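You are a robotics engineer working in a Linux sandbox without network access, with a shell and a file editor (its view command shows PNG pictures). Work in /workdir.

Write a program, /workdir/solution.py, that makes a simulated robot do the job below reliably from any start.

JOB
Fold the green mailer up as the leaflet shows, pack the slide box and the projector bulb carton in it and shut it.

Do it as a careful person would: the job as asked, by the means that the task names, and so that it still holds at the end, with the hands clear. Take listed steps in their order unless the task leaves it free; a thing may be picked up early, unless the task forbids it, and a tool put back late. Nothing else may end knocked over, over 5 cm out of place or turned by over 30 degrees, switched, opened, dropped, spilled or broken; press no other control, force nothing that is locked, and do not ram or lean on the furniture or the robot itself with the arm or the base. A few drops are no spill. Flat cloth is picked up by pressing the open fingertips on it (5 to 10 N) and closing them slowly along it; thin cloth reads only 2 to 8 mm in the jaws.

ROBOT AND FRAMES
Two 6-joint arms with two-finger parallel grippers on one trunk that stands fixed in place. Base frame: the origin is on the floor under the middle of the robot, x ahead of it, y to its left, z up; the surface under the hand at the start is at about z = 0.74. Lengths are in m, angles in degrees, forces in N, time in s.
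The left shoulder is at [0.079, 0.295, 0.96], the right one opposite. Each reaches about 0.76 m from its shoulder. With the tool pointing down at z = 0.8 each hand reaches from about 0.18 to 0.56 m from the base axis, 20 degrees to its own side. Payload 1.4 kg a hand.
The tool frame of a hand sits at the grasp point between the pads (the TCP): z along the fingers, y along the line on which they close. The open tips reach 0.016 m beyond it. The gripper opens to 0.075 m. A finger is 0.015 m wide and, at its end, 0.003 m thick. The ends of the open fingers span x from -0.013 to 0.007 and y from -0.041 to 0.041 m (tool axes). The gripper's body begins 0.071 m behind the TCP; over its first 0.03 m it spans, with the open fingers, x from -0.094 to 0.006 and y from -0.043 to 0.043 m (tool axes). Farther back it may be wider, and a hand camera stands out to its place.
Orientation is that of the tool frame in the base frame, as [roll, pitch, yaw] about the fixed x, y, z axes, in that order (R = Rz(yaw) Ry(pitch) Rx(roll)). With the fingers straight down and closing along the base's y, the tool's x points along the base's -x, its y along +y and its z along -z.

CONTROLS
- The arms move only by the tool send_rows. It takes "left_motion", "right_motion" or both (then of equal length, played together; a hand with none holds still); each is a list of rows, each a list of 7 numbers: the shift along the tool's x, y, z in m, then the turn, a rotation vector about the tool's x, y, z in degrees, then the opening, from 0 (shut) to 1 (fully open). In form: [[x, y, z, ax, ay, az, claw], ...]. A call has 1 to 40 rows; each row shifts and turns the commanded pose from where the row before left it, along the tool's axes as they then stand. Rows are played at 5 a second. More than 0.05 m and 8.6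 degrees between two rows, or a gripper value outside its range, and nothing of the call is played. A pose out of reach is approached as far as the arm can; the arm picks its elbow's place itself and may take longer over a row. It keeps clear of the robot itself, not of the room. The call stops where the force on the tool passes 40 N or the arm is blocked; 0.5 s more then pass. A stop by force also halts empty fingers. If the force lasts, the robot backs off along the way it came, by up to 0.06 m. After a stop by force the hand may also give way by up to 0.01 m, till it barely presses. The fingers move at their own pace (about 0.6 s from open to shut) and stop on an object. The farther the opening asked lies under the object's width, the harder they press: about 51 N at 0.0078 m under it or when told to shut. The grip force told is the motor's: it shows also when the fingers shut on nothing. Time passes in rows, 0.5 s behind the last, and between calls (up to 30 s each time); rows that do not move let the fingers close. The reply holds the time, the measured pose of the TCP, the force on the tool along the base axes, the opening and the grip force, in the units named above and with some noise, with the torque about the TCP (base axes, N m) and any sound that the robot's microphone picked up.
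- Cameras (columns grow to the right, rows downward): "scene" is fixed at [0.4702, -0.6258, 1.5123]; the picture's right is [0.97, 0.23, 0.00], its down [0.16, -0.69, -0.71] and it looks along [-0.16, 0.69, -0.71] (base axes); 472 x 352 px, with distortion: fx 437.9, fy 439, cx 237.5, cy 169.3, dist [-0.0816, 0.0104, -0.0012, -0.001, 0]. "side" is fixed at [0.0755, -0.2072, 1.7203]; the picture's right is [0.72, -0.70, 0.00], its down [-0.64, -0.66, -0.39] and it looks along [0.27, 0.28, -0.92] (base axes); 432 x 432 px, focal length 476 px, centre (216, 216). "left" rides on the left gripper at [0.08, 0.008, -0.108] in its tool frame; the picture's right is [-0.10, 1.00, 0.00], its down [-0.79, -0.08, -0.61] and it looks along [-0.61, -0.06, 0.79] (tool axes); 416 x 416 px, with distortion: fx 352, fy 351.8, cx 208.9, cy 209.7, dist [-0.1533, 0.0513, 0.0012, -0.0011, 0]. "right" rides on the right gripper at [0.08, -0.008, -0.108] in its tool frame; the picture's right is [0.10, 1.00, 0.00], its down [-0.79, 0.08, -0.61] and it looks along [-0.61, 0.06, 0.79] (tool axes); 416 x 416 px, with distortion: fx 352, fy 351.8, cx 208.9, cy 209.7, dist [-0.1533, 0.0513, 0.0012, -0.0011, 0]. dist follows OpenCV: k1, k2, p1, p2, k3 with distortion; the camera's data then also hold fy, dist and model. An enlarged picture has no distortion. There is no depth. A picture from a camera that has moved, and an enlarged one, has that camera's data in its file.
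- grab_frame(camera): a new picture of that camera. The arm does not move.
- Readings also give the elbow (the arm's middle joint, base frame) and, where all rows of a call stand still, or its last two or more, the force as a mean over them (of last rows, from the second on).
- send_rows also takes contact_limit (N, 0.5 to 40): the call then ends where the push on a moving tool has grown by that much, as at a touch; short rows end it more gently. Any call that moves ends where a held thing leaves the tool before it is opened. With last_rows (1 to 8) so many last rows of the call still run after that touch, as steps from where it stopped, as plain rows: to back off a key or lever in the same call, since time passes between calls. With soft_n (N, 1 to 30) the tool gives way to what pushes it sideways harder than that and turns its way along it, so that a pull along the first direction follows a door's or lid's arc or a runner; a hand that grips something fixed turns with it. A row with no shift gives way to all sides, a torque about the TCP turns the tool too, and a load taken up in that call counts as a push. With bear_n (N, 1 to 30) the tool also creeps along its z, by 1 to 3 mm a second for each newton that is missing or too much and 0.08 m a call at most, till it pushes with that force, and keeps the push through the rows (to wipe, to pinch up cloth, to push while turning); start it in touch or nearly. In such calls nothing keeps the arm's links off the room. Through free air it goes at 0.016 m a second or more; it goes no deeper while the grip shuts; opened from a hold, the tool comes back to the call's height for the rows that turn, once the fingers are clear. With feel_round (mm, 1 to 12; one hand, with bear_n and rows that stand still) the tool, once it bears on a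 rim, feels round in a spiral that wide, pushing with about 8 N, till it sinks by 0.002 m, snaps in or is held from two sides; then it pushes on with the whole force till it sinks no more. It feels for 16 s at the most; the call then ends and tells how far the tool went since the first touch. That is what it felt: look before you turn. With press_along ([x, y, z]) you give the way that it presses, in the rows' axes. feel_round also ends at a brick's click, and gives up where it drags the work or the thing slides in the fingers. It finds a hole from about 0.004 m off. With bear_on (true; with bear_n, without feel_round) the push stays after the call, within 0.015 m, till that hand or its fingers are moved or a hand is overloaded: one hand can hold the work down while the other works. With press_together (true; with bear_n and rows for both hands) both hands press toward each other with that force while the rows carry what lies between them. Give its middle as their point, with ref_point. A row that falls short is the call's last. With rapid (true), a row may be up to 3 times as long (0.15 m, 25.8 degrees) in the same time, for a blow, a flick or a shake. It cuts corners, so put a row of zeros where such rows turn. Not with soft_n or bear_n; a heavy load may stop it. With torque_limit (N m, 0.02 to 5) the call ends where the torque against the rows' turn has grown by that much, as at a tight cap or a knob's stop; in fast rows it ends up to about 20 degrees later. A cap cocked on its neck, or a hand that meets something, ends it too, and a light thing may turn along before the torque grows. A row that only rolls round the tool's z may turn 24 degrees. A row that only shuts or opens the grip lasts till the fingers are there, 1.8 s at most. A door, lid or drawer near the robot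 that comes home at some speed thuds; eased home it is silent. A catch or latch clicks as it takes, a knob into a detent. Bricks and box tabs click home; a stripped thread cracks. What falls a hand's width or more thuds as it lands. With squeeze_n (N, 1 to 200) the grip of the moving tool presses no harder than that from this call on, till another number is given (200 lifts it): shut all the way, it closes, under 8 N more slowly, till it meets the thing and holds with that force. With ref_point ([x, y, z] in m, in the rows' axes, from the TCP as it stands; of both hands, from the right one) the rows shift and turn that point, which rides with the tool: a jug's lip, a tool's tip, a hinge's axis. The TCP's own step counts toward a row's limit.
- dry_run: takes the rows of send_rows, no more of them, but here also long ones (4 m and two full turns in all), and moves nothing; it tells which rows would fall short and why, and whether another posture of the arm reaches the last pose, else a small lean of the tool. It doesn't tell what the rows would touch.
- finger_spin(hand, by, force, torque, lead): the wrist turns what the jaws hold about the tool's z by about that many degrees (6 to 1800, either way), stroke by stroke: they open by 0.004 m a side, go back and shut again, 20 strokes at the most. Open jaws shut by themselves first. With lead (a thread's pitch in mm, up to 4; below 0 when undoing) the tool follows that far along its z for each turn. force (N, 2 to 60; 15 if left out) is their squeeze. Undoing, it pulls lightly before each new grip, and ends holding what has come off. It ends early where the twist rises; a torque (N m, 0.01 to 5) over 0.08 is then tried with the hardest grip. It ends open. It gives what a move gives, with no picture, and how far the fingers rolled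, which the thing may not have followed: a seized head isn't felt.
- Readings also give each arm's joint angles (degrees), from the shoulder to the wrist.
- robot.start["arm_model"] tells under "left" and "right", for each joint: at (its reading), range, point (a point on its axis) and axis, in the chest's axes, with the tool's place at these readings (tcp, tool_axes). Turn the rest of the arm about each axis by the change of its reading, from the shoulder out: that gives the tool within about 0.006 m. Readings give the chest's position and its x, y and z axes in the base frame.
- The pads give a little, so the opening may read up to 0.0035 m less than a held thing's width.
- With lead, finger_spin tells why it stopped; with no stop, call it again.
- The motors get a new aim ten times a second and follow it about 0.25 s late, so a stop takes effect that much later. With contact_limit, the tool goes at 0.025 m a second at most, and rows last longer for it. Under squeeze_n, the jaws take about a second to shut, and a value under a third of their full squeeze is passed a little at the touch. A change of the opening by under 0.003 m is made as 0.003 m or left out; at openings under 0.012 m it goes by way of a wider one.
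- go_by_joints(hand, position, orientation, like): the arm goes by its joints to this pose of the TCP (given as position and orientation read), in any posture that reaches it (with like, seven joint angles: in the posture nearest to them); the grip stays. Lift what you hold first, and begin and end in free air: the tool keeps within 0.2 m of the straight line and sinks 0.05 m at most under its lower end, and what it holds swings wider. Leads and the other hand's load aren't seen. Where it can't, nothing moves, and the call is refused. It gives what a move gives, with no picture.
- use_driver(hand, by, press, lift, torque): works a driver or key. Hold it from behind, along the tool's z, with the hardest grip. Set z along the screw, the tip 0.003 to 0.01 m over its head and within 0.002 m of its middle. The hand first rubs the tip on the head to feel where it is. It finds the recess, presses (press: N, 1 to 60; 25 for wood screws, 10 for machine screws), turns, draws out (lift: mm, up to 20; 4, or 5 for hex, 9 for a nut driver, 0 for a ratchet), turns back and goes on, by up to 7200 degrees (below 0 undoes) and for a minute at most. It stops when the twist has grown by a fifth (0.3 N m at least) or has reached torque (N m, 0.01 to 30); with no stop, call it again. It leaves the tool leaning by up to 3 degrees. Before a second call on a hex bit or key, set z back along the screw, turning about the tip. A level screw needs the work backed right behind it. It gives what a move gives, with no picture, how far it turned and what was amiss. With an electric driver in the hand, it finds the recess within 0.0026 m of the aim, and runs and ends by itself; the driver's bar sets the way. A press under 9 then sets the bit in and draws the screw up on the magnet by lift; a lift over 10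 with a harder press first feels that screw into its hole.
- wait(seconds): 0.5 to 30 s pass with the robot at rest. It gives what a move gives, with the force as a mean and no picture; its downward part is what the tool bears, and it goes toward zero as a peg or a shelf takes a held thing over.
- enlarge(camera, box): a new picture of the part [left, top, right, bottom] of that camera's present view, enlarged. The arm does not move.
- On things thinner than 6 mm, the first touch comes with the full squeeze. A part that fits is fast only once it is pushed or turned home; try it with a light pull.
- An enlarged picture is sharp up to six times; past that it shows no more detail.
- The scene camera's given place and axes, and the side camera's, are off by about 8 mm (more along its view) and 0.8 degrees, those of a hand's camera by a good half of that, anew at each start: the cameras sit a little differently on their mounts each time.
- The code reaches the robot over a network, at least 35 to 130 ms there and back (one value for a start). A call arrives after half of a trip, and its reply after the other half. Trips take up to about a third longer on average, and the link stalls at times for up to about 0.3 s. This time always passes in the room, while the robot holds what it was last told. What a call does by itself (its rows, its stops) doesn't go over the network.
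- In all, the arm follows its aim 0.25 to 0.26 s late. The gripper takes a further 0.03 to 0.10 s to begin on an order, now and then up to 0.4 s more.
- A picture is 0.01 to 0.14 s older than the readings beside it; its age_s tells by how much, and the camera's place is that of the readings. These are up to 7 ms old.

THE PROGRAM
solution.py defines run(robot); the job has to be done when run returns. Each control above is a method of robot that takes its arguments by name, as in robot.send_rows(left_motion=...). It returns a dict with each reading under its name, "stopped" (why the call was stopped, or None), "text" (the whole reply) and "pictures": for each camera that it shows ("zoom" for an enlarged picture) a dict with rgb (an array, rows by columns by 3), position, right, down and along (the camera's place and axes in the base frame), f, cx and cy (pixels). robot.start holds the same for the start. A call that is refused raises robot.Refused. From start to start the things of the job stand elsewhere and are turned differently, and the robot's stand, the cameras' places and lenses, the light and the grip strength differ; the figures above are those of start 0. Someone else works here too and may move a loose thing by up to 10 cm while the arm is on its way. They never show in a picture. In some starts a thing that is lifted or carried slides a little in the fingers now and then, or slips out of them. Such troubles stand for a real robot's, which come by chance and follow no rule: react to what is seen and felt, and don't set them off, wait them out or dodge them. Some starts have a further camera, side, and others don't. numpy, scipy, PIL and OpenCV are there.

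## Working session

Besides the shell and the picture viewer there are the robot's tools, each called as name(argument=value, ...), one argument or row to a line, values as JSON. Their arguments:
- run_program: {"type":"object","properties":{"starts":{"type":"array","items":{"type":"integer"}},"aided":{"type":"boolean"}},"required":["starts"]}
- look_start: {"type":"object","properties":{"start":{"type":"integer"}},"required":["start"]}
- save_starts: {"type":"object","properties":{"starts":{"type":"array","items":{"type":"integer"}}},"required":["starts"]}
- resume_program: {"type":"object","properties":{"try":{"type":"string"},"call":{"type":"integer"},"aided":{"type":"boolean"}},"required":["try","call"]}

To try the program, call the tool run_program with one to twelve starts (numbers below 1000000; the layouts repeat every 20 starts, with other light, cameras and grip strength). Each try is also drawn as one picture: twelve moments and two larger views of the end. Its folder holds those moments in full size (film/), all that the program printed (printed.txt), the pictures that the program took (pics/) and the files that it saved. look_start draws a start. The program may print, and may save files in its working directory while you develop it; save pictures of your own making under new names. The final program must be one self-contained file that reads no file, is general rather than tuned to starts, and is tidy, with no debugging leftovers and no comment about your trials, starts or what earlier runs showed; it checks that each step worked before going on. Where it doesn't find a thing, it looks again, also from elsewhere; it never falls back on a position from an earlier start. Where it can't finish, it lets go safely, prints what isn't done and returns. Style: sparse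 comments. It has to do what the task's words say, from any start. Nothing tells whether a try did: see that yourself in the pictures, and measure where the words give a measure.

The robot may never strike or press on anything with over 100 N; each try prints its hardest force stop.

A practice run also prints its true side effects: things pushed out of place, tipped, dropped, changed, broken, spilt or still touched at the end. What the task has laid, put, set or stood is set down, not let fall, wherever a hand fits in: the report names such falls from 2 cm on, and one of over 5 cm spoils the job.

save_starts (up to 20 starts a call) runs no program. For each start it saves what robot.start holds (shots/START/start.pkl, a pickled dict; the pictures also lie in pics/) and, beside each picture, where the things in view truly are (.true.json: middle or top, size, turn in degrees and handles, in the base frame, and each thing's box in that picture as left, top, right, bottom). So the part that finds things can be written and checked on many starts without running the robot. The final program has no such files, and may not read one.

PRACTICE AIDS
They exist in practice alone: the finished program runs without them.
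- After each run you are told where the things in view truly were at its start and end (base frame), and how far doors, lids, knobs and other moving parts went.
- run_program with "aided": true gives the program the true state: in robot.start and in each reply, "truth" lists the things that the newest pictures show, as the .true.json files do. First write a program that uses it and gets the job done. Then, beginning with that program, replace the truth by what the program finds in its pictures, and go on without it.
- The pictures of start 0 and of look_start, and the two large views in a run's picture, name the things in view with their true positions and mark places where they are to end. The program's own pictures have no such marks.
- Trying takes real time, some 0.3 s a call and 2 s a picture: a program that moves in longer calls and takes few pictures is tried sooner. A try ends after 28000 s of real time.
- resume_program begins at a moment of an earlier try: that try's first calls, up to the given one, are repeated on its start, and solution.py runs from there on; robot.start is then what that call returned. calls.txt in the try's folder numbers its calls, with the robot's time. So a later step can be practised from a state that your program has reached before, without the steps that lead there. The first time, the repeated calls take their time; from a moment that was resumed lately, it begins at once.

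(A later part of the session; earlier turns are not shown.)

```bash
cd /workdir && wc -l src/*.py && cat src/model.py
```

```text
   23 src/aid.py
  119 src/arms.py
  101 src/base.py
   20 src/cam0.py
   72 src/ctl0.py
  112 src/devkit.py
  369 src/job.py
  155 src/job_old1.py
   45 src/model.py
   55 src/room.py
   27 src/tools.py
 1098 total


def mm(*v):
    return np.array(v, float) / 1000


HALF = 0.0015


def blank():
    """The mailer's panels as name: (parent, hinge point, hinge axis, outline). Its x points to the lid, its y to the left."""
    def both(*half):
        return mm(*half, *[(u, -v) for u, v in half[::-1]])

    panels = {
        "base": (None, None, None, both((-51.7, 83.3), (51.7, 83.3))),
        "front": ("base", mm(-51.7, 0, 0), Y, both((-106.3, 0.1), (-109.2, 7.1), (-116.3, 10), (-116.3, 80), (-51.7, 80))),
        "back": ("base", mm(51.7, 0, 0), -Y, both((51.7, 80), (116.7, 80))),
        "lid": ("back", mm(116.7, 0, 0), -Y, both((116.7, 72), (216.5, 72))),
        "tuck": ("lid", mm(216.5, 0, 0), -Y, both((216.5, 67.5), (254.6, 67.5), (264.6, 64.8), (271.9, 57.5), (274.6, 47.5))),
    }
    ear = [(54.8, 80), (54.8, 123.6), (58.5, 127.2), (98.7, 127.2), (113, 101.7), (113.5, 80)]
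    wing = [(119.5, 72), (122, 84.3), (126.8, 96.5), (134, 106.6), (145.4, 116.7), (161.6, 128), (190, 128), (208.5, 72)]
    for side, s in (("left", 1), ("right", -1)):
        for name, parent, hinge, outline in (
                ("front ear", "front", 80, [(-u, v) for u, v in ear]),
                ("back ear", "back", 80, ear),
                ("wing", "lid", 72, wing),
                ("outer", "base", 83.3, [(-53, 83.3), (-53, 148.3), (53, 148.3), (53, 83.3)]),
                ("top", side + " outer", 148.3, [(-48.8, 148.3), (-48.7, 155.3), (48.7, 155.3), (48.8, 148.3)]),
                ("inner", side + " top", 155.3, [(-48.7, 155.3), (-46, 218.3), (46, 218.3), (48.7, 155.3)])):
            panels[side + " " + name] = (parent, mm(0, s * hinge, 0), s * X, mm(*outline) * [1, s])
    return panels


PANELS = blank()
CREASES = list(PANELS)[1:]


def panel_poses(frame, angle):
    out = {"base": frame}
    for name in CREASES:
        parent, point, axis, _ = PANELS[name]
        out[name] = out[parent] @ about(point, axis, angle[name]) if angle.get(name) else out[parent]
    return out
```

```bash
cd /workdir && cat src/base.py src/arms.py src/tools.py
```

```text
import time

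import cv2
import numpy as np
from scipy.optimize import least_squares
from scipy.spatial.transform import Rotation as Rot

X, Y, Z = np.eye(3)
SIDES = ("left", "right")


def unit(v):
    v = np.asarray(v, float)
    return v / np.sqrt(v @ v)


def rot(axis, deg):
    x, y, z = unit(axis)
    K, a = np.array([[0, -z, y], [z, 0, -x], [-y, x, 0]]), np.radians(deg)
    return np.eye(3) + np.sin(a) * K + (1 - np.cos(a)) * K @ K


def pose(p=(0, 0, 0), R=np.eye(3)):
    T = np.eye(4)
    T[:3, :3], T[:3, 3] = R, p
    return T


def inv(T):
    return pose(-T[:3, :3].T @ T[:3, 3], T[:3, :3].T)


def at(T, p):
    return np.asarray(p, float) @ T[:3, :3].T + T[:3, 3]


def about(point, axis, deg):
    R = rot(axis, deg)
    return pose(point - R @ np.asarray(point, float), R)


def turn_of(R):
    return Rot.from_matrix(R).as_rotvec(degrees=True)


def axes(z, y):
    """Tool orientation with the fingers along z, closing as nearly along y as they can."""
    z = unit(z)
    x = unit(np.cross(y, z))
    return np.column_stack([x, np.cross(z, x), z])


def blend(A, B, s):
    R = A[:3, :3] @ Rot.from_rotvec(s * turn_of(A[:3, :3].T @ B[:3, :3]), degrees=True).as_matrix()
    return pose(A[:3, 3] + s * (B[:3, 3] - A[:3, 3]), R)


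def swing(a, b, axis):
    """The angle about axis that takes a toward b."""
    return np.degrees(np.arctan2(np.cross(a, b) @ axis, a @ b - (a @ axis) * (b @ axis)))


class Kin:
    """One arm's kinematics in the base frame."""

    def __init__(self, model, chest):
        use = [0, 1, 3, 4, 5, 6]
        self.q0 = np.array(model["at"])[use]
        self.lo, self.hi = np.array(model["range"])[use].T
        self.point = p = np.array(model["point"])[use] + chest
        self.axis = a = np.array([unit(model["axis"][i]) for i in use])
        self.tool = pose(np.add(model["tcp"], chest), Rot.from_matrix(np.array(model["tool_axes"]).T).as_matrix())
        self.wrist = p[5] + (p[4] - p[5]) @ a[5] * a[5]

    def chain(self, q):
        """The tool's pose, and each joint's place and axis."""
        R, t, points, spins = np.eye(3), np.zeros(3), [], []
        for a, p, d in zip(self.axis, self.point, q - self.q0):
            points.append(R @ p + t)
            spins.append(R @ a)
            J = rot(a, d)
            R, t = R @ J, t + R @ (p - J @ p)
        return pose(t, R) @ self.tool, np.array(points), np.array(spins)

    def solve(self, T):
        """Joint angles for the pose T, and the degrees to spare at the tightest joint (below 0: out of reach)."""
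        p, a, w = self.point, self.axis, self.wrist
        D = T @ inv(self.tool)
        pan = swing(w - p[0], at(D, w) - p[0], a[0])
        D = about(p[0], a[0], -pan) @ D
        roll = D[:3, :3] @ a[5]
        bend = np.degrees(np.arccos(np.clip(roll @ a[1], -1, 1)) - np.arccos(a[5] @ a[1])) * np.sign(np.cross(a[1], a[5]) @ a[4])
        pitch = swing(rot(a[4], bend) @ a[5], roll, a[1])
        spin = swing(a[4], (rot(a[1], pitch) @ rot(a[4], bend)).T @ D[:3, :3] @ a[4], a[5])
        upper, fore = p[2] - p[1], p[3] - p[2]
        span = at(D, w) - rot(a[1], pitch) @ (w - p[3]) - p[1]
        cosine = (span @ span - upper @ upper - fore @ fore) / (2 * np.linalg.norm(upper) * np.linalg.norm(fore))
        elbow = np.degrees(np.arccos(np.clip(cosine, -1, 1))) - swing(upper, fore, a[1])
        lift = swing(upper + rot(a[1], elbow) @ fore, span, a[1])
        q = (self.q0 + [pan, lift, elbow, pitch - lift - elbow, bend, spin] + 180) % 360 - 180
        return q, min((q - self.lo).min(), (self.hi - q).min(), 200 * (0.99 - cosine))


STIFF = np.array([80.0, 80, 80, 10, 10, 10])
FLEX = np.array([0, 0.01, 0.16, 0.33, 0, 0])
SLACK = np.array([0.13, 0.36, 0.16, 0.2, 0.23, 0.17])
FULL = 0.075
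TIP = mm(0, 0, 16)


class Trouble(Exception):
    pass


class Arm:
    """One arm: turns true poses into commands, and readings into true poses."""

    def __init__(self, side, start):
        self.side = side
        self.kin = Kin(start["arm_model"][side], np.array(start["chest position"]))
        self.offset, self.mount = np.zeros(6), np.eye(4)
        self.update(start)
        self.gap = self.opening
        self.resync()

    def resync(self):
        self.push, self.way = np.zeros((2, 6))
        self.cmd, self.aim = self.read, self.true()
        self.aim_q = self.kin.solve(self.aim)[0]

    def update(self, reply):
        s = self.side
        self.read = pose(reply[s + "_position"], Rot.from_euler("xyz", reply[s + "_orientation"], degrees=True).as_matrix())
        self.q = self.kin.solve(self.read)[0]
        self.force = np.array(reply.get(s + "_mean force", reply[s + "_contact_force"]))
        self.opening = reply[s + "_finger_gap"]

    def torques(self, q, push):
        """Joint torques from the arm's weight, and from a push: a force and a torque at the TCP."""
        F, p, a = self.kin.chain(q)
        centres = np.array([p[0], (p[1] + p[2]) / 2, (p[2] + p[3]) / 2, p[4], p[5], at(F, [-0.04, 0, -0.08])])
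        weights = 9.81 * np.array([0, 1.2, 1.0, 0.5, 0.4, 0.7])
        moment = np.cumsum((weights[:, None] * centres)[::-1], 0)[::-1] - np.cumsum(weights[::-1])[::-1, None] * p
        return (a * np.cross(moment, -Z)).sum(1), np.cross(a, F[:3, 3] - p) @ push[:3] + a @ push[3:]

    def true_q(self):
        return self.q + self.offset + FLEX * np.subtract(*self.torques(self.q, self.push))

    def true(self):
        return self.kin.chain(self.true_q())[0]

    def row(self, T, gap, push, tip):
        """The row that takes the tool to the true pose T, where it pushes with that force. At the end of its reach it leans about its tip."""
        for leaned in range(16):
            q, spare = self.kin.solve(T)
            way = np.clip(self.way + (q - self.aim_q) / 0.08, -1, 1)
            weight, load = self.torques(q, push)
            cmd = self.kin.chain(q - self.offset - FLEX * (weight - load) + np.degrees(load / STIFF) + SLACK * way)[0]
            if spare > -3 and self.kin.solve(cmd)[1] > 1.5:
                break
            T = about(at(T, tip), np.cross(T[:3, 2], (at(T, -10 * TIP) - self.kin.point[0]) * [1, 1, 0]), 1) @ T
        else:
            raise Trouble(f"the {self.side} hand cannot reach {T[:3, 3].round(3)} ({q.round()})")
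        if leaned: print(f'~{leaned}', end=' ')
        D = inv(self.cmd) @ cmd
        self.aim, self.aim_q, self.way, self.gap, self.push, self.cmd = T, q, way, gap, push, cmd
        return [*map(float, D[:3, 3]), *map(float, turn_of(D[:3, :3])), float(np.clip(gap / FULL, 0, 1))]


class Goal:
    """A tool pose, an opening and a push; what is None stays. The tool's point tip goes there in a line, and bears the push."""

    def __init__(self, T=None, gap=None, push=None, tip=TIP, twist=0.0):
        self.T, self.gap, self.push, self.tip, self.twist = T, gap, push, tip, twist


class Arms:
    def __init__(self, robot):
        self.robot, self.now = robot, robot.start
        self.arm = {s: Arm(s, robot.start) for s in SIDES}

    def __getitem__(self, side):
        return self.arm[side]

    def take(self, reply):
        self.now = reply
        for a in self.arm.values():
            a.update(reply)

    def wait(self, seconds):
        self.take(self.robot.wait(seconds=seconds))

    def go(self, paths, step=0.03, turn=7.5, rest=0, **options):
        """Moves the hands through their lists of goals, in step with each other."""
        paths = {s: p if isinstance(p, list) else [p] for s, p in paths.items()}
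        rows = {s: [] for s in paths}
        for k in range(max(map(len, paths.values()))):
            legs, n = {}, 1
            for s, path in paths.items():
                a, g = self[s], path[k] if k < len(path) else Goal()
                A, B = a.aim @ pose(g.tip), (a.aim if g.T is None else g.T) @ pose(g.tip)
                push = a.push if g.push is None else np.r_[g.push, np.cross(B[:3, :3] @ g.tip, g.push) + g.twist * Z]
                legs[s] = (A, B, g.tip, np.r_[a.gap, a.push], np.r_[a.gap if g.gap is None else g.gap, push])
                n = max(n, np.linalg.norm(B[:3, 3] - A[:3, 3]) / step, np.linalg.norm(turn_of(A[:3, :3].T @ B[:3, :3])) / turn,
                        np.linalg.norm(push - a.push) / 5)
            for f in np.linspace(0, 1, int(np.ceil(n - 1e-6)) + 1)[1:]:
                for s, (A, B, tip, old, new) in legs.items():
                    mix = old + f * (new - old)
                    rows[s].append(self[s].row(blend(A, B, f) @ pose(-tip), mix[0], mix[1:], tip))
        for r in rows.values():
            r += [[0.0] * 6 + r[-1][6:]] * rest
        if any(np.linalg.norm(r[:3]) > 0.049 or np.linalg.norm(r[3:6]) > 8.5 for rs in rows.values() for r in rs):
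            options["rapid"] = True
        for i in range(0, len(next(iter(rows.values()))), 40):
            self.take(self.robot.send_rows(**{s + "_motion": r[i:i + 40] for s, r in rows.items()}, **options))
            short = [line for line in self.now["text"].split("\n") if "short" in line]
            if short or self.now["stopped"]:
                for s in rows:
                    self[s].resync()
                raise Trouble(f"a move ended early: {self.now['stopped'] or short[0]}")


MIRROR = np.diag([1.0, -1, 1, 1])


def other(side):
    return SIDES[1 - SIDES.index(side)]


def lean(out, near=0.0, closing=Y):
    """A left hand's orientation: from upright its wrist leans to the left by out and toward the robot by near."""
    return axes(-(rot(X, -out) @ rot(Y, -near) @ Z), closing)


def placed(p, R, tip=TIP):
    """The tool pose that has its point tip at p, which is in mm."""
    return pose(mm(*p) - R @ tip, R)


def sided(side, T):
    return T if side == "left" else MIRROR @ T @ MIRROR


def aimed(tilt, bearing=0.0, roll=0.0):
    """A left hand's orientation: the wrist is tilted from upright toward the left, and from there by bearing toward the robot.
    With no roll the fingers close in the plane of the tilt; a roll of 90 has the camera under the hand."""
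    return rot(Z, bearing) @ rot(X, -tilt) @ rot(Z, -roll) @ np.diag([-1.0, 1, -1])
```

```bash
cd /workdir && cat src/job.py
```

```text
def pad(gap):
    """The inner corner of the outer finger's tip, as a point of a left hand."""
    return np.array([0, gap / 2, 0.016])


def behind(end, degrees, r, v, off):
    """The point off mm outside the back wall (end 1) or the front wall (end -1), r from its crease."""
    c, s = np.cos(np.radians(degrees)), np.sin(np.radians(degrees))
    return np.array([end * (51.7 + r * c + off * s), v, r * s - off * c])


def fold_force(end, degrees, r, rest=0.0, down=0.0):
    """What it takes to hold a wall there, plus a share of that toward the crease."""
    a = np.radians(degrees)
    force = 4.7 * np.clip(degrees - rest, 0, 0.45 * degrees + 3) / r
    return force * np.array([-end * (np.sin(a) + down * np.cos(a)), 0, np.cos(a) - down * np.sin(a)])


def slack(goal):
    goal.push = np.zeros(3)
    return goal


class Job:
    def __init__(self, robot):
        self.robot, self.arms = robot, Arms(robot)
        self.frame = np.eye(4)
        self.angle = dict.fromkeys(CREASES, 0.0)

    def goal(self, side, T, gap=None, push=(0, 0, 0), tip=TIP):
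        """A goal given for the left hand in the mailer's frame; the right hand takes its mirror image."""
        flip = np.array([1, 1 if side == "left" else -1, 1])
        return Goal(self.frame @ sided(side, T), gap, self.frame[:3, :3] @ (flip * push), flip * tip)

    def point(self, side, p, R, gap=None, push=(0, 0, 0), tip=TIP):
        return self.goal(side, placed(p, R, tip), gap, push, tip)

    def where(self, side, tip=TIP):
        """Where a point of the hand is, in mm and as a left hand would have it."""
        return 1000 * at(sided(side, inv(self.frame) @ self.arms[side].true()), tip)

    def move(self, side, *goals, **options):
        self.arms.go({side: list(goals)}, **options)

    def press(self, side, force=18):
        """Bears down where the hand is, as hard as its soft wrist allows."""
        a = self.arms[side]
        give = np.degrees(np.abs(a.torques(a.aim_q, np.r_[Z, np.cross(a.aim[:3, :3] @ TIP, Z)])[1] / STIFF)).max()
        self.move(side, Goal(push=-Z * min(force, 10 / give)))

    def hold(self, side, u, v, R, gap=0.06):
        self.move(side, self.point(side, (u, v, 40), R, gap), self.point(side, (u, v, 14), R), step=0.025)
        self.move(side, self.point(side, (u, v, 2), R), step=0.004)
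        self.press(side)
        self.held = (side, self.arms[side].true(), self.frame, self.arms[side].push[:3])

    def carried(self):
        """The mailer's frame, as it has given with the hand that holds it."""
        side, was, frame, _ = self.held
        now = self.arms[side].true()
        shift = (at(now, TIP) - at(was, TIP)) * [1, 1, 0]
        return pose(shift) @ about(at(was, TIP), Z, swing(was[:3, 1], now[:3, 1], Z)) @ frame

    def against(self, side, goals, **options):
        """Moves one hand while the holding hand takes up its push."""
        holder, was, _, bear = self.held
        braces = []
        for g in goals:
            level = g.push * [1, 1, 0]
            braces.append(Goal(push=bear - 0.7 * level, twist=-0.7 * np.cross(at(g.T, g.tip) - at(was, TIP), level)[2]))
        self.arms.go({side: goals, holder: braces}, **options)

    def fold(self, side, name, finger, first):
        """Bends a wall as far over as it goes, so that it springs back to about upright."""
        for asked in (156, 166, 172):
            self.against(side, [finger(a) for a in np.linspace(first, asked, 2 + int((asked - first) / 8))])
            full()
            log(f'fold {asked:.0f}', side)
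            self.arms.wait(15)
            first = 65
            self.against(side, [slack(finger(a)) for a in np.linspace(asked, first, 5)[1:]])
            self.see()
            log('rest', side)
            if self.angle[name] > 77:
                return
        raise Trouble(f"the {name} wall does not stay up")

    def rise(self, side, height=0.05):
        a = self.arms[side]
        self.move(side, Goal(a.aim, push=np.zeros(3)), Goal(pose(Z * height) @ a.aim))

    def drag(self, side, target, u=-10):
        """Slides the mailer under two fingertips, which creep ahead of it on the way."""
        a, R = self.arms[side], lean(18, 0, X)
        for _ in range(6):
            miss, askew = target[:3, 3] - self.frame[:3, 3], swing(self.frame[:3, 0], target[:3, 0], Z)
            log(f'drag {f3(miss)} {askew:.1f}')
            if np.linalg.norm(miss) < 0.007 and abs(askew) < 2.5:
                return
            self.travel(side, self.point(side, (u, 0, 14), R).T, 0.06, 0.79)
            self.move(side, self.point(side, (u, 0, 2), R), Goal(push=-9 * Z), step=0.004)
            self.move(side, Goal(push=4 * unit(miss) - 9 * Z), Goal(pose(0.35 * miss + 0.002 * unit(miss)) @ target @ inv(self.frame) @ a.aim), step=0.012, turn=3)
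            self.move(side, Goal(pose((at(a.true(), TIP) - at(a.aim, TIP)) * [1, 1, 0]) @ a.aim, push=-5 * Z))
            self.rise(side, 0.03)
            self.see()
        raise Trouble("the mailer does not slide into place")

    def pry(self, side, u, v, inward, degrees, margin=5, out=0):
        """Lifts a flat flap. One fingertip stands beyond its crease, the other pad grips its edge, and the hand rocks over."""
        way = -1 if inward @ X > 0.5 else 1
        axis, upright = np.cross(Z, inward), rot(X, -out) @ axes(-Z, -way * inward)
        R, toe = rot(axis, -3) @ upright, pad(way * FULL)
        start = np.array([u, v, out / 9 - 1.5]) - margin * inward
        foot = start + 75 * inward + 3 * Z
        self.move(side, self.point(side, start + 40 * Z, R, FULL, tip=toe), self.point(side, start + 10 * Z, R, tip=toe))
        self.move(side, self.point(side, start, R, tip=toe), self.point(side, start + 55 * inward + 2.5 * Z, R, push=-(25 - out / 4) * Z, tip=pad(-way * 0.035)), step=0.004)
        log('pry0', side)

        def rocked(a):
            return self.point(side, foot, rot(axis, a) @ upright, 0.045, -(22 - out / 5) * Z, pad(-way * (FULL - margin / 1000)))

        self.move(side, Goal(gap=0.045), rocked(1), turn=0.5, squeeze_n=8)
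        log('pry1', side)
        self.move(side, rocked(4), rocked(degrees), turn=7, rest=8, squeeze_n=14)
        peek((u, v if side == "left" else -v, 20), 0.1)
        log('pry2', side)
        self.move(side, Goal(gap=self.arms[side].opening + 0.005, push=np.zeros(3)), Goal(pose(0.03 * Z) @ self.arms[side].aim), squeeze_n=200)
        self.see()
        log('pry3', side)

    def reaches(self, side, *poses):
        return all(self.arms[side].kin.solve(pose(Z * lift) @ T)[1] > 4 for T in poses for lift in (0, 0.07))

    def grasp(self, side, places, steep=False):
        return next((G for G in grasps(steep) if self.reaches(side, *(T @ G for T in places))), None)

    def travel(self, side, T, gap=None, height=0.86):
        """Goes up, across and down to T."""
        a = self.arms[side]
        way = [pose(Z * max(0, height - P[2, 3])) @ P for P in (a.aim, T)]
        self.move(side, *[Goal(P, gap) for P in way if a.kin.solve(P)[1] > 0], Goal(T, gap))

    def pick(self, side, name, G):
        T, width = self.item[name] @ G, SIZE[name][1]
        self.travel(side, pose(0.04 * Z) @ T, min(FULL, width + 0.022))
        self.move(side, Goal(T), step=0.01)
        self.move(side, Goal(gap=0), rest=7, squeeze_n=15)
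        log('picked', side)
        if abs(self.arms[side].opening - width) > 0.006:
            raise Trouble(f"the {name} is not in the hand")

    def put(self, side, name, T):
        self.move(side, Goal(pose(0.012 * Z) @ T), step=0.02)
        self.move(side, Goal(T, push=-2 * Z), step=0.004)
        log('put', side)
        self.move(side, Goal(gap=SIZE[name][1] + 0.005, push=np.zeros(3)), rest=2, squeeze_n=200)

    def clear(self, needed, wanted):
        """Takes the items off the ground that is needed, and if it can off the ground that is wanted later."""
        for name in self.item:
            side = "left" if self.item[name][1, 3] > 0 else "right"
            if Ground(needed).around(footprint(name, self.item[name])) > 0.01 and self.grasp(side, [self.item[name]], True) is not None:
                continue
            others = [footprint(n, T, 0.02) for n, T in self.item.items() if n != name]
            options = ((spot, self.grasp(side, [self.item[name], spot]))
                       for ground in (Ground(needed + wanted + others), Ground(needed + others))
                       for place in spots(side) if ground.around(footprint(name, place)) > 0.014
                       for spot in (place, place @ pose(R=rot(Z, 180))))
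            spot, G = next((o for o in options if o[1] is not None), (None, None))
            if spot is None:
                raise Trouble(f"there is no place for the {name}")
            self.pick(side, name, G)
            self.travel(side, pose(0.04 * Z) @ spot @ G, height=0.83)
            self.put(side, name, spot @ G)
            self.move(side, Goal(pose(0.07 * Z) @ spot @ G))
            self.item[name] = spot

    def survey(self):
        for s in SIDES:
            self.arms[s].offset = np.array(CAL[18][s])
            self.arms[s].resync()
        self.frame = true_frame()
        self.item = {n: pose([*t["centre"][:2], TABLE], rot(Z, t["yaw"])) for n in SIZE for t in RB.truth if t["name"].endswith(n)}

    def see(self):
        full()
        self.frame = true_frame()
        self.angle.update(true_angles())

    def square(self):
        self.clear(sweep(self.frame, HOME), ELBOW_ROOM)
        self.clear(sweep(self.frame, HOME) + ELBOW_ROOM, [])
        self.drag("right", HOME)

    def pry_back(self):
        self.move("right", self.point("right", (0, 200, 100), lean(20, 0, X)))
        self.pry("left", 113, 107, -X, 48, 4)

    def raise_back(self):
        gap = 0.06
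        tip = pad(gap)

        def finger(a, v=66):
            return self.point("left", behind(1, a, 55, v, 2), aimed(81, 5, np.clip(a - 42, 0, 62)), gap, fold_force(1, a, 55, 15), tip)

        self.move("left", self.point("left", (70, 165, 70), aimed(30, 25), gap, tip=tip), self.point("left", (105, 150, 25), aimed(72, 5), tip=tip))
        self.hold("right", -24, 62, lean(42, 0, X), 0.05)
        self.move("left", *[self.point("left", p, aimed(t, 5), tip=tip) for p, t in (((105, 135, 6), 72), ((105, 105, 10), 76), ((105, 66, 15), 80))], step=0.008)
        self.against("left", [finger(a) for a in np.linspace(25, 120, 13)])
        self.arms.wait(8)
        full()
        log('raised', 'left')
        self.against("left", [slack(g) for g in (finger(80), finger(65), finger(50), finger(50, 150))])
        self.rise("right", 0.03)
        self.move("left", self.point("left", (20, 230, 120), lean(30, 0, X)))
        self.see()
        log('out', 'left')

    def over_back(self):
        def finger(a, v=64, off=6):
            R = aimed(*(np.interp(a, (50, 57, 70, 90, 110, 140), k) for k in ((79, 78, 69, 65, 52, 45), (-9, -15, -23, -27, -37, -46), (0, -3, -14, -3, -4, 0))))
            return self.point("left", behind(1, a, 52, v, off), R, 0, fold_force(1, a, 52, 55, np.interp(a, (70, 90), (0, 0.3))))

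        self.hold("right", -10, 155, lean(42, 0, X), 0.07)
        self.see()
        first = max(46, self.angle["back"])
        self.move("left", self.point("left", (85, 180, 50), aimed(70, -5), 0), finger(first, 150, 11), finger(first, 64, 8), step=0.02)
        log('in', 'left')
        self.fold("left", "back", finger, first + 4)
        self.move("left", self.point("left", (90, 160, 70), aimed(55, -10)), self.point("left", (0, 230, 120), lean(20, 0, X)))
        self.rise("right", 0.06)

    def shift(self):
        self.drag("right", WORK, -20)
        self.move("right", self.point("right", (-10, 170, 80), lean(40, 0, X)))

    def pry_front(self):
        self.pry("left", -116.3, 66, X, 33, 4)
        self.pry("left", -115, 66, X, 33, 4)

    def fold_front(self):
        def finger(a, back=0):
            flank = np.radians(max(a, 76))
            p = behind(-1, a, 64.6, -45, 5 + back) + 12 * np.array([np.cos(flank), 0, -np.sin(flank)])
            force = fold_force(-1, a, 55, 10, np.interp(a, (10, 50, 80), (1.5, 0.7, 0.3)))
            return self.point("left", np.maximum(p, (-200, -100, 4)), lean(10, np.interp(a, (50, 150), (30, 20)), X), 0, force)

        self.hold("right", -10, 170, lean(42, 0, X), 0.07)
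        self.travel("left", pose(-0.012 * X) @ finger(self.angle["front"]).T, 0, 0.83)
        peek((-60, 0, 30), 0.15)
        log('front', 'left')
        self.against("left", [finger(a) for a in range(int(self.angle["front"]), 60, 6)])
        peek((-60, 0, 30), 0.15)
        log('front', 'left')
        self.fold("left", "front", finger, 60)
        self.rise("left", 0.06)
        self.see()
        log('out', 'left')

    def ear(self, side, wall):
        """Turns an ear in and presses it against its wall, so that it springs back to about square.
        Only the fingertip touches it, low down, as the wall would give otherwise."""
        end, name = (1 if wall == "back" else -1), f"left {wall} ear"
        tilts, yaws = ((-5, -5, 0, 19), (45, 55, 75, 75)) if wall == "back" else ((12, 12, 3, -10), (70,) * 4)

        def finger(a, shift=(0, 0, 0)):
            T = panel_poses(np.eye(4), {wall: 78, name: a})[name]
            tilt, yaw = (np.interp(a, (0, 45, 100, 160), k) for k in (tilts, yaws))
            p = np.maximum(1000 * at(T, mm(end * 69, 112, -6)), (-99, 0, 15)) + shift
            force = np.interp(a, (-10, 10, 50, 80, 170), (0, 3, 3, 1.8, 1.8))
            return self.point(side, p, rot(X, -37) @ rot(Y, -tilt) @ rot(Z, yaw) @ lean(0), 0, force * T[:3, 2])

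        self.move(side, finger(-25, (0, 75, 80)), finger(-25, (10 * end, 45, 15)))
        self.move(side, finger(-25, (10 * end, 0, 0)), finger(-20), step=0.015)
        for asked in (175,):
            self.against(side, [finger(a) for a in np.linspace(-10, asked, 21)])
            RB.grab_frame(camera=other(side))
            log('ear', side)
            self.arms.wait(2)
            self.against(side, [slack(finger(a)) for a in np.linspace(asked, 70, 12)[1:]] + [slack(finger(65, (0, 65, 85)))])
            self.see()
            log('rest')

    def ears(self, side):
        """The other hand stands in the box, where its fingers also keep the walls from passing upright."""
        holder, R = other(side), lean(15, 0, X)
        self.move(side, self.point(side, (-30, 210, 120), lean(30)))
        self.rise(holder, max(0, 0.84 - self.arms[holder].aim[2, 3]))
        self.move(holder, self.point(holder, (-5, 120, 100), R, 0.05), self.point(holder, (0, 45, 90), R))
        self.hold(holder, 0, 45, R, FULL)
        self.see()
        log('braced')
        self.ear(side, "back")
        self.ear(side, "front")

    def left_ears(self):
        self.ears("left")

    def right_ears(self):
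        self.rise("right", 0.09)
        self.ears("right")

    def pry_side(self, side):
        self.move(side, self.point(side, (-28, 185, 100), lean(0)))
        for _ in range(2):
            self.pry(side, -28, 218.3, -Y, 28, 4)

    def pry_right(self):
        self.rise("left", 0.09)
        self.move("left", self.point("left", (-20, 170, 110), lean(15, 0, X)))
        self.pry_side("right")

    def roll(self, side):
        holder = other(side)

        def finger(v, z, out, gap=0.0, push=(0, 0)):
            return self.point(side, (-25, v, z), lean(out), gap, (0, *push), pad(-gap))

        self.move(side, finger(235, 40, 40), finger(222, 5, 40))
        self.move(holder, self.point(holder, (-25, 120, 100), lean(10), 0), self.point(holder, (-25, 38, 90), lean(10)))
        self.hold(holder, -25, 38, lean(10), 0)
        path = []
        for a in range(5, 100, 10):
            r, c, s = np.interp(a, (5, 45, 95), (124, 112, 104)), np.cos(np.radians(a)), np.sin(np.radians(a))
            path.append(finger(83.3 + r * c, r * s - 4, 40, push=np.array([-s, c]) * min(a / 30, 1.3)))
        for a, out, gap in ((125, 32, 0), (145, 22, 0.02), (165, 12, 0.045), (180, 5, 0.06), (200, 0, 0.058), (220, 0, 0.048), (235, 0, 0.039)):
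            c, s = np.cos(np.radians(a)), np.sin(np.radians(a))
            r = np.interp(a, (180, 235), (43, 55))
            path.append(finger(78 + r * c + 3 * s, 65 + r * s - 3 * c, out, gap, np.array([-s, c]) * 2.5 * (a < 210)))
        for k, g in enumerate(path):
            self.against(side, [g])
            RB.grab_frame(camera='side')
            A = true_angles()
            print(k, [round(A.get(f'{side} {n}', -99)) for n in ('outer', 'top', 'inner')], f3(at(self.arms[side].true(), TIP) - at(self.arms[side].aim, TIP)), end=' ')
            if k in (4, 9, 13):
                peek((0, -80, 50), 0.15)
        peek((0, -80, 50), 0.15)
        self.move(side, finger(50, 12, 0, 0.035), finger(62, 10, 0, 0.023), finger(75, 10, 0, 0.01), step=0.004, squeeze_n=20)
        print(self.arms.now["text"][:300])
        full()
        log('closed', side)
        self.move(side, Goal(gap=0), rest=5)
        print(self.arms.now["text"][:300])
        full()
        log('squeezed', side)
        self.move(side, Goal(gap=0.035), rest=3, squeeze_n=200)
        self.rise(side, 0.08)
        self.see()
        log('left', side)

    def roll_right(self):
        self.roll("right")

    STAGES = "survey square pry_back raise_back over_back shift pry_front fold_front left_ears right_ears pry_right roll_right".split()


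def run(robot):
    done = begin(robot, Job)
    stages = Job.STAGES[Job.STAGES.index(done) + 1:] if done else Job.STAGES
    try:
        for name in stages:
            getattr(JOB, name)()
            save(name)
    except Trouble as e:
        print("TROUBLE", e)
        peek()
        log('end')
```

```bash
cd /workdir && cat src/room.py src/cam0.py src/devkit.py; cat b.sh show.sh; ls runs/065_start18 runs/065_start18/pics | head -80
```

```text
TABLE = 0.74
SIZE = {"slide box": mm(100, 54, 19), "bulb carton": mm(85, 40, 19)}
HOME, WORK = (pose([x, -0.01, TABLE + HALF]) for x in (0.30, 0.40))
PARK = {"left": pose([0.47, 0.295, TABLE]), "right": pose([0.51, -0.23, TABLE], rot(Z, 90))}


def rectangle(T, low, high):
    return at(T, [(low[0], low[1], 0), (high[0], low[1], 0), (high[0], high[1], 0), (low[0], high[1], 0)])


def footprint(name, T, fingers=0.0):
    half = SIZE[name] / 2 + fingers * Y
    return rectangle(T, -half, half)


def sweep(A, B):
    """The ground that the flat mailer covers on its way from A to B."""
    return [at(blend(A, B, s), np.pad(p[3], ((0, 0), (0, 1)))) for s in np.linspace(0, 1, 12) for p in PANELS.values()]


ELBOW_ROOM = sweep(HOME, HOME) + [rectangle(HOME, mm(-130, -235), mm(165, 235)), rectangle(HOME, mm(60, 0), mm(230, 250))]


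class Ground:
    """How far places on the table are from a set of outlines."""

    CELL, CORNER = 0.004, np.array([0, -0.7])

    def __init__(self, outlines):
        free = np.ones((350, 250), np.uint8)
        for outline in outlines:
            cv2.fillPoly(free, [self.cells(outline)], 0)
        self.room = self.CELL * cv2.distanceTransform(free, cv2.DIST_L2, 5)

    def cells(self, points):
        return np.clip((points[:, :2] - self.CORNER) / self.CELL + 0.5, 0, (249, 349)).astype(np.int32)

    def around(self, outline):
        edge = np.linspace(outline, np.roll(outline, 1, 0), 12).reshape(-1, 3)
        return self.room[tuple(self.cells(edge).T[::-1])].min()


def grasps(steep=False):
    """Tool poses in an item's frame, the best first."""
    leans = ((0, 0), (12, 0)) if steep else ((12, 0), (0, 0), (25, 0), (-15, 0), (35, 0), (-30, 0), (12, 10), (12, -10), (30, 10), (30, -10), (-30, 10), (-30, -10))
    return [placed((0, 0, 7 + abs(pitch) / 10), rot(Z, yaw) @ rot(Y, -pitch) @ rot(X, roll) @ lean(0)) for pitch, roll in leans for yaw in (0, 180)]


def spots(side):
    """Places to put an item down, the best first."""
    best = PARK[side]
    all_ = [pose([x, y, TABLE], rot(Z, yaw)) for x in np.arange(0.325, 0.53, 0.015) for y in np.arange(-0.28, 0.3, 0.0125) for yaw in (0, 90)]
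    return [best] + sorted(all_, key=lambda T: np.linalg.norm(T[:3, 3] - best[:3, 3]))


def project(cam, P):
    d = np.asarray(P, float) - cam["position"]
    z = d @ cam["along"]
    x, y = d @ cam["right"] / z, d @ cam["down"] / z
    if "dist" in cam:
        k1, k2, p1, p2, k3 = cam["dist"]
        r2 = x * x + y * y
        g = 1 + r2 * (k1 + r2 * (k2 + r2 * k3))
        x, y = x * g + 2 * p1 * x * y + p2 * (r2 + 2 * x * x), y * g + p1 * (r2 + 2 * y * y) + 2 * p2 * x * y
    return np.stack([cam["cx"] + cam["f"] * x, cam["cy"] + cam.get("fy", cam["f"]) * y], -1)


def zoom(robot, name, P, half):
    cam = robot.start["pictures"].get(name) or CAMS[name]
    u, v = project(cam, P)
    r = cam["f"] * half / ((np.asarray(P) - cam["position"]) @ cam["along"])
    h, w = cam["rgb"].shape[:2]
    return robot.enlarge(camera=name, box=[int(max(0, u - r)), int(max(0, v - r)), int(min(w, u + r)), int(min(h, v + r))])


import pickle, glob, os
CAL = {18: {'left': [0.81, 0.56, -1.57, 1.56, 4.57, -1.37], 'right': [1.22, -0.5, -0.09, -1.26, 1.27, -0.28]},
       15: {'left': [-0.53, -0.36, -0.32, -1.53, -0.05, -1.85], 'right': [-0.09, -0.51, 0.12, -3.15, -1.98, -2.06]}}


class Counted:
    def __init__(self, robot, n=0):
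        self.robot, self.n, self.start, self.Refused, self.truth, self.time = robot, n, robot.start, robot.Refused, robot.start.get('truth', []), robot.start['time']

    def __getattr__(self, name):
        def call(**k):
            self.n += 1
            r = getattr(self.robot, name)(**k)
            self.truth, self.time = r.get('truth', self.truth), r.get('time', self.time)
            return r
        return call


def nick(n):
    n = n.replace("green mailer", "").replace("wall", "").replace("flap", "").strip()
    return "".join(w[0].upper() if w in ("left", "right") else w[:2] for w in n.split())


def true_frame():
    for t in RB.truth:
        if t["name"] == "green mailer":
            return pose([*t["centre"][:2], 0.7415], rot(Z, (t["yaw"] + 180) % 180 - 90))


def angles():
    s = " ".join(f"{nick(t['name'])}={t['now']:.0f}" for t in sorted(RB.truth, key=lambda t: t["name"]) if "now" in t and t["name"].startswith("green") and abs(t["now"]) > 0.6)
    m = [t for t in RB.truth if t["name"] == "green mailer"]
    return s + (f" | {m[0]['centre']} y{(m[0]['yaw']+180)%180-90:.0f} t{m[0]['tilt']}" if m else "")


def f3(v, k=1000):
    return "[" + " ".join(f"{x*k:.0f}" for x in v) + "]"


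def log(tag, s=None):
    if s is None:
        return print(tag, angles())
    a, Mi = JOB.arms[s], inv(JOB.frame)
    print(tag, s[0], f3(at(Mi @ a.aim, TIP)), 'e', f3(at(Mi @ a.true(), TIP) - at(Mi @ a.aim, TIP)), f3(Mi[:3, :3] @ turn_of(a.true()[:3, :3] @ a.aim[:3, :3].T), 1),
          f'g{a.opening*1000:.1f}', angles())


def peek(p=(0, 0, 40), h=.2, cam='scene'):
    c = CAMS[cam]
    P = at(JOB.frame, np.array(p) / 1000)
    u, v = project(c, P)
    r = c["f"] * h / ((P - c["position"]) @ c["along"])
    H, W = c["rgb"].shape[:2]
    return RB.enlarge(camera=cam, box=[int(max(0, u - r)), int(max(0, v - r)), int(min(W, u + r)), int(min(H, v + r))])


def true_angles():
    out = {}
    for t in RB.truth:
        if "now" in t and t["name"].startswith("green mailer "):
            n = t["name"][13:].replace(" wall top", " top").replace(" wall", "").replace("lid wing", "wing").replace(" flap", "").replace("lid tuck", "tuck")
            out[n] = t["now"]
    return out


def full(cams=('side', 'left', 'right')):
    T, P = {}, {}
    for c in cams:
        P[c] = RB.grab_frame(camera=c)['pictures'][c]
        T.update({t['name']: t for t in RB.truth})
    P['zoom'] = peek((20, 0, 50), 0.25)['pictures']['zoom']
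    T.update({t['name']: t for t in RB.truth})
    RB.truth = list(T.values())
    pickle.dump((P, RB.truth, {s: (JOB.arms[s].read, JOB.arms[s].q, JOB.arms[s].push, JOB.arms[s].true(), JOB.arms[s].opening) for s in SIDES}), open(f'view_{RB.n:03d}.pkl', 'wb'))


def save(name):
    arms = JOB.arms
    arms.wait(0.5)
    robot, now, jr = arms.robot, arms.now, JOB.robot
    arms.robot = JOB.robot = arms.now = None
    pickle.dump((RB.n, RB.time, name, CAMS, {k: v for k, v in JOB.__dict__.items() if k != 'arms'},
                 {s: {k: v for k, v in arms[s].__dict__.items() if k != 'kin'} for s in SIDES}, MODEL), open(f'ck_{name}.pkl', 'wb'))
    arms.robot, arms.now, JOB.robot = robot, now, jr
    print(f'== {name} done at call {RB.n}, t={RB.time:.0f}')


def begin(robot, cls):
    """Returns the name of the last stage that is done."""
    global RB, JOB, CAMS, MODEL
    done = None
    if robot.start['time'] > 0:
        best = None
        for f in sorted(glob.glob('/workdir/runs/*/ck_*.pkl'), reverse=True):
            ck = pickle.load(open(f, 'rb'))
            if abs(ck[1] - robot.start['time']) < 0.02 and all(np.abs(ck[5][s]['read'][:3, 3] - robot.start[s + '_position']).max() < 5e-4 for s in SIDES):
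                best = ck
                break
        n, _, done, CAMS, job, arms, MODEL = best
        robot.start['arm_model'] = MODEL
        RB = Counted(robot, n)
        JOB = cls(RB)
        JOB.__dict__.update({k: v for k, v in job.items() if k != 'robot'})
        for s in SIDES:
            JOB.arms[s].__dict__.update(arms[s])
            JOB.arms[s].push = np.r_[JOB.arms[s].push, 0, 0, 0][:6]
    else:
        RB, CAMS, MODEL = Counted(robot), robot.start['pictures'], robot.start['arm_model']
        JOB = cls(RB)
    return done
cat src/base.py src/model.py src/arms.py src/tools.py src/room.py src/cam0.py src/devkit.py src/job.py exp.py > solution.py
#!/bin/bash
# show.sh cols size n : montage of last n pics of last run
d=$(ls -d runs/* | tail -1); date +%T
python3 mont.py v/a.png $1 $2 $(ls $d/pics/*.png | tail -$3)
runs/065_start18:
calls.txt
ck_pry_right.pkl
ck_roll_right.pkl
film
film.png
pics
printed.txt
solution.py
view_199.pkl
view_209.pkl
view_258.pkl
view_263.pkl
view_269.pkl

runs/065_start18/pics:
237_zoom.json
237_zoom.png
239_side.json
239_side.png
240_left.json
240_left.png
241_right.json
241_right.png
242_zoom.json
242_zoom.png
247_zoom.json
247_zoom.png
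250_side.json
250_side.png
251_left.json
251_left.png
252_right.json
252_right.png
253_zoom.json
253_zoom.png
261_side.json
261_side.png
263_side.json
263_side.png
265_side.json
265_side.png
268_side.json
268_side.png
270_side.json
270_side.png
271_zoom.json
271_zoom.png
273_side.json
273_side.png
275_side.json
275_side.png
277_side.json
277_side.png
279_side.json
279_side.png
281_side.json
281_side.png
282_zoom.json
282_zoom.png
284_side.json
284_side.png
286_side.json
286_side.png
288_side.json
288_side.png
290_side.json
290_side.png
291_zoom.json
291_zoom.png
293_side.json
293_side.png
295_side.json
295_side.png
297_side.json
297_side.png
298_zoom.json
298_zoom.png
300_side.json
300_side.png
```

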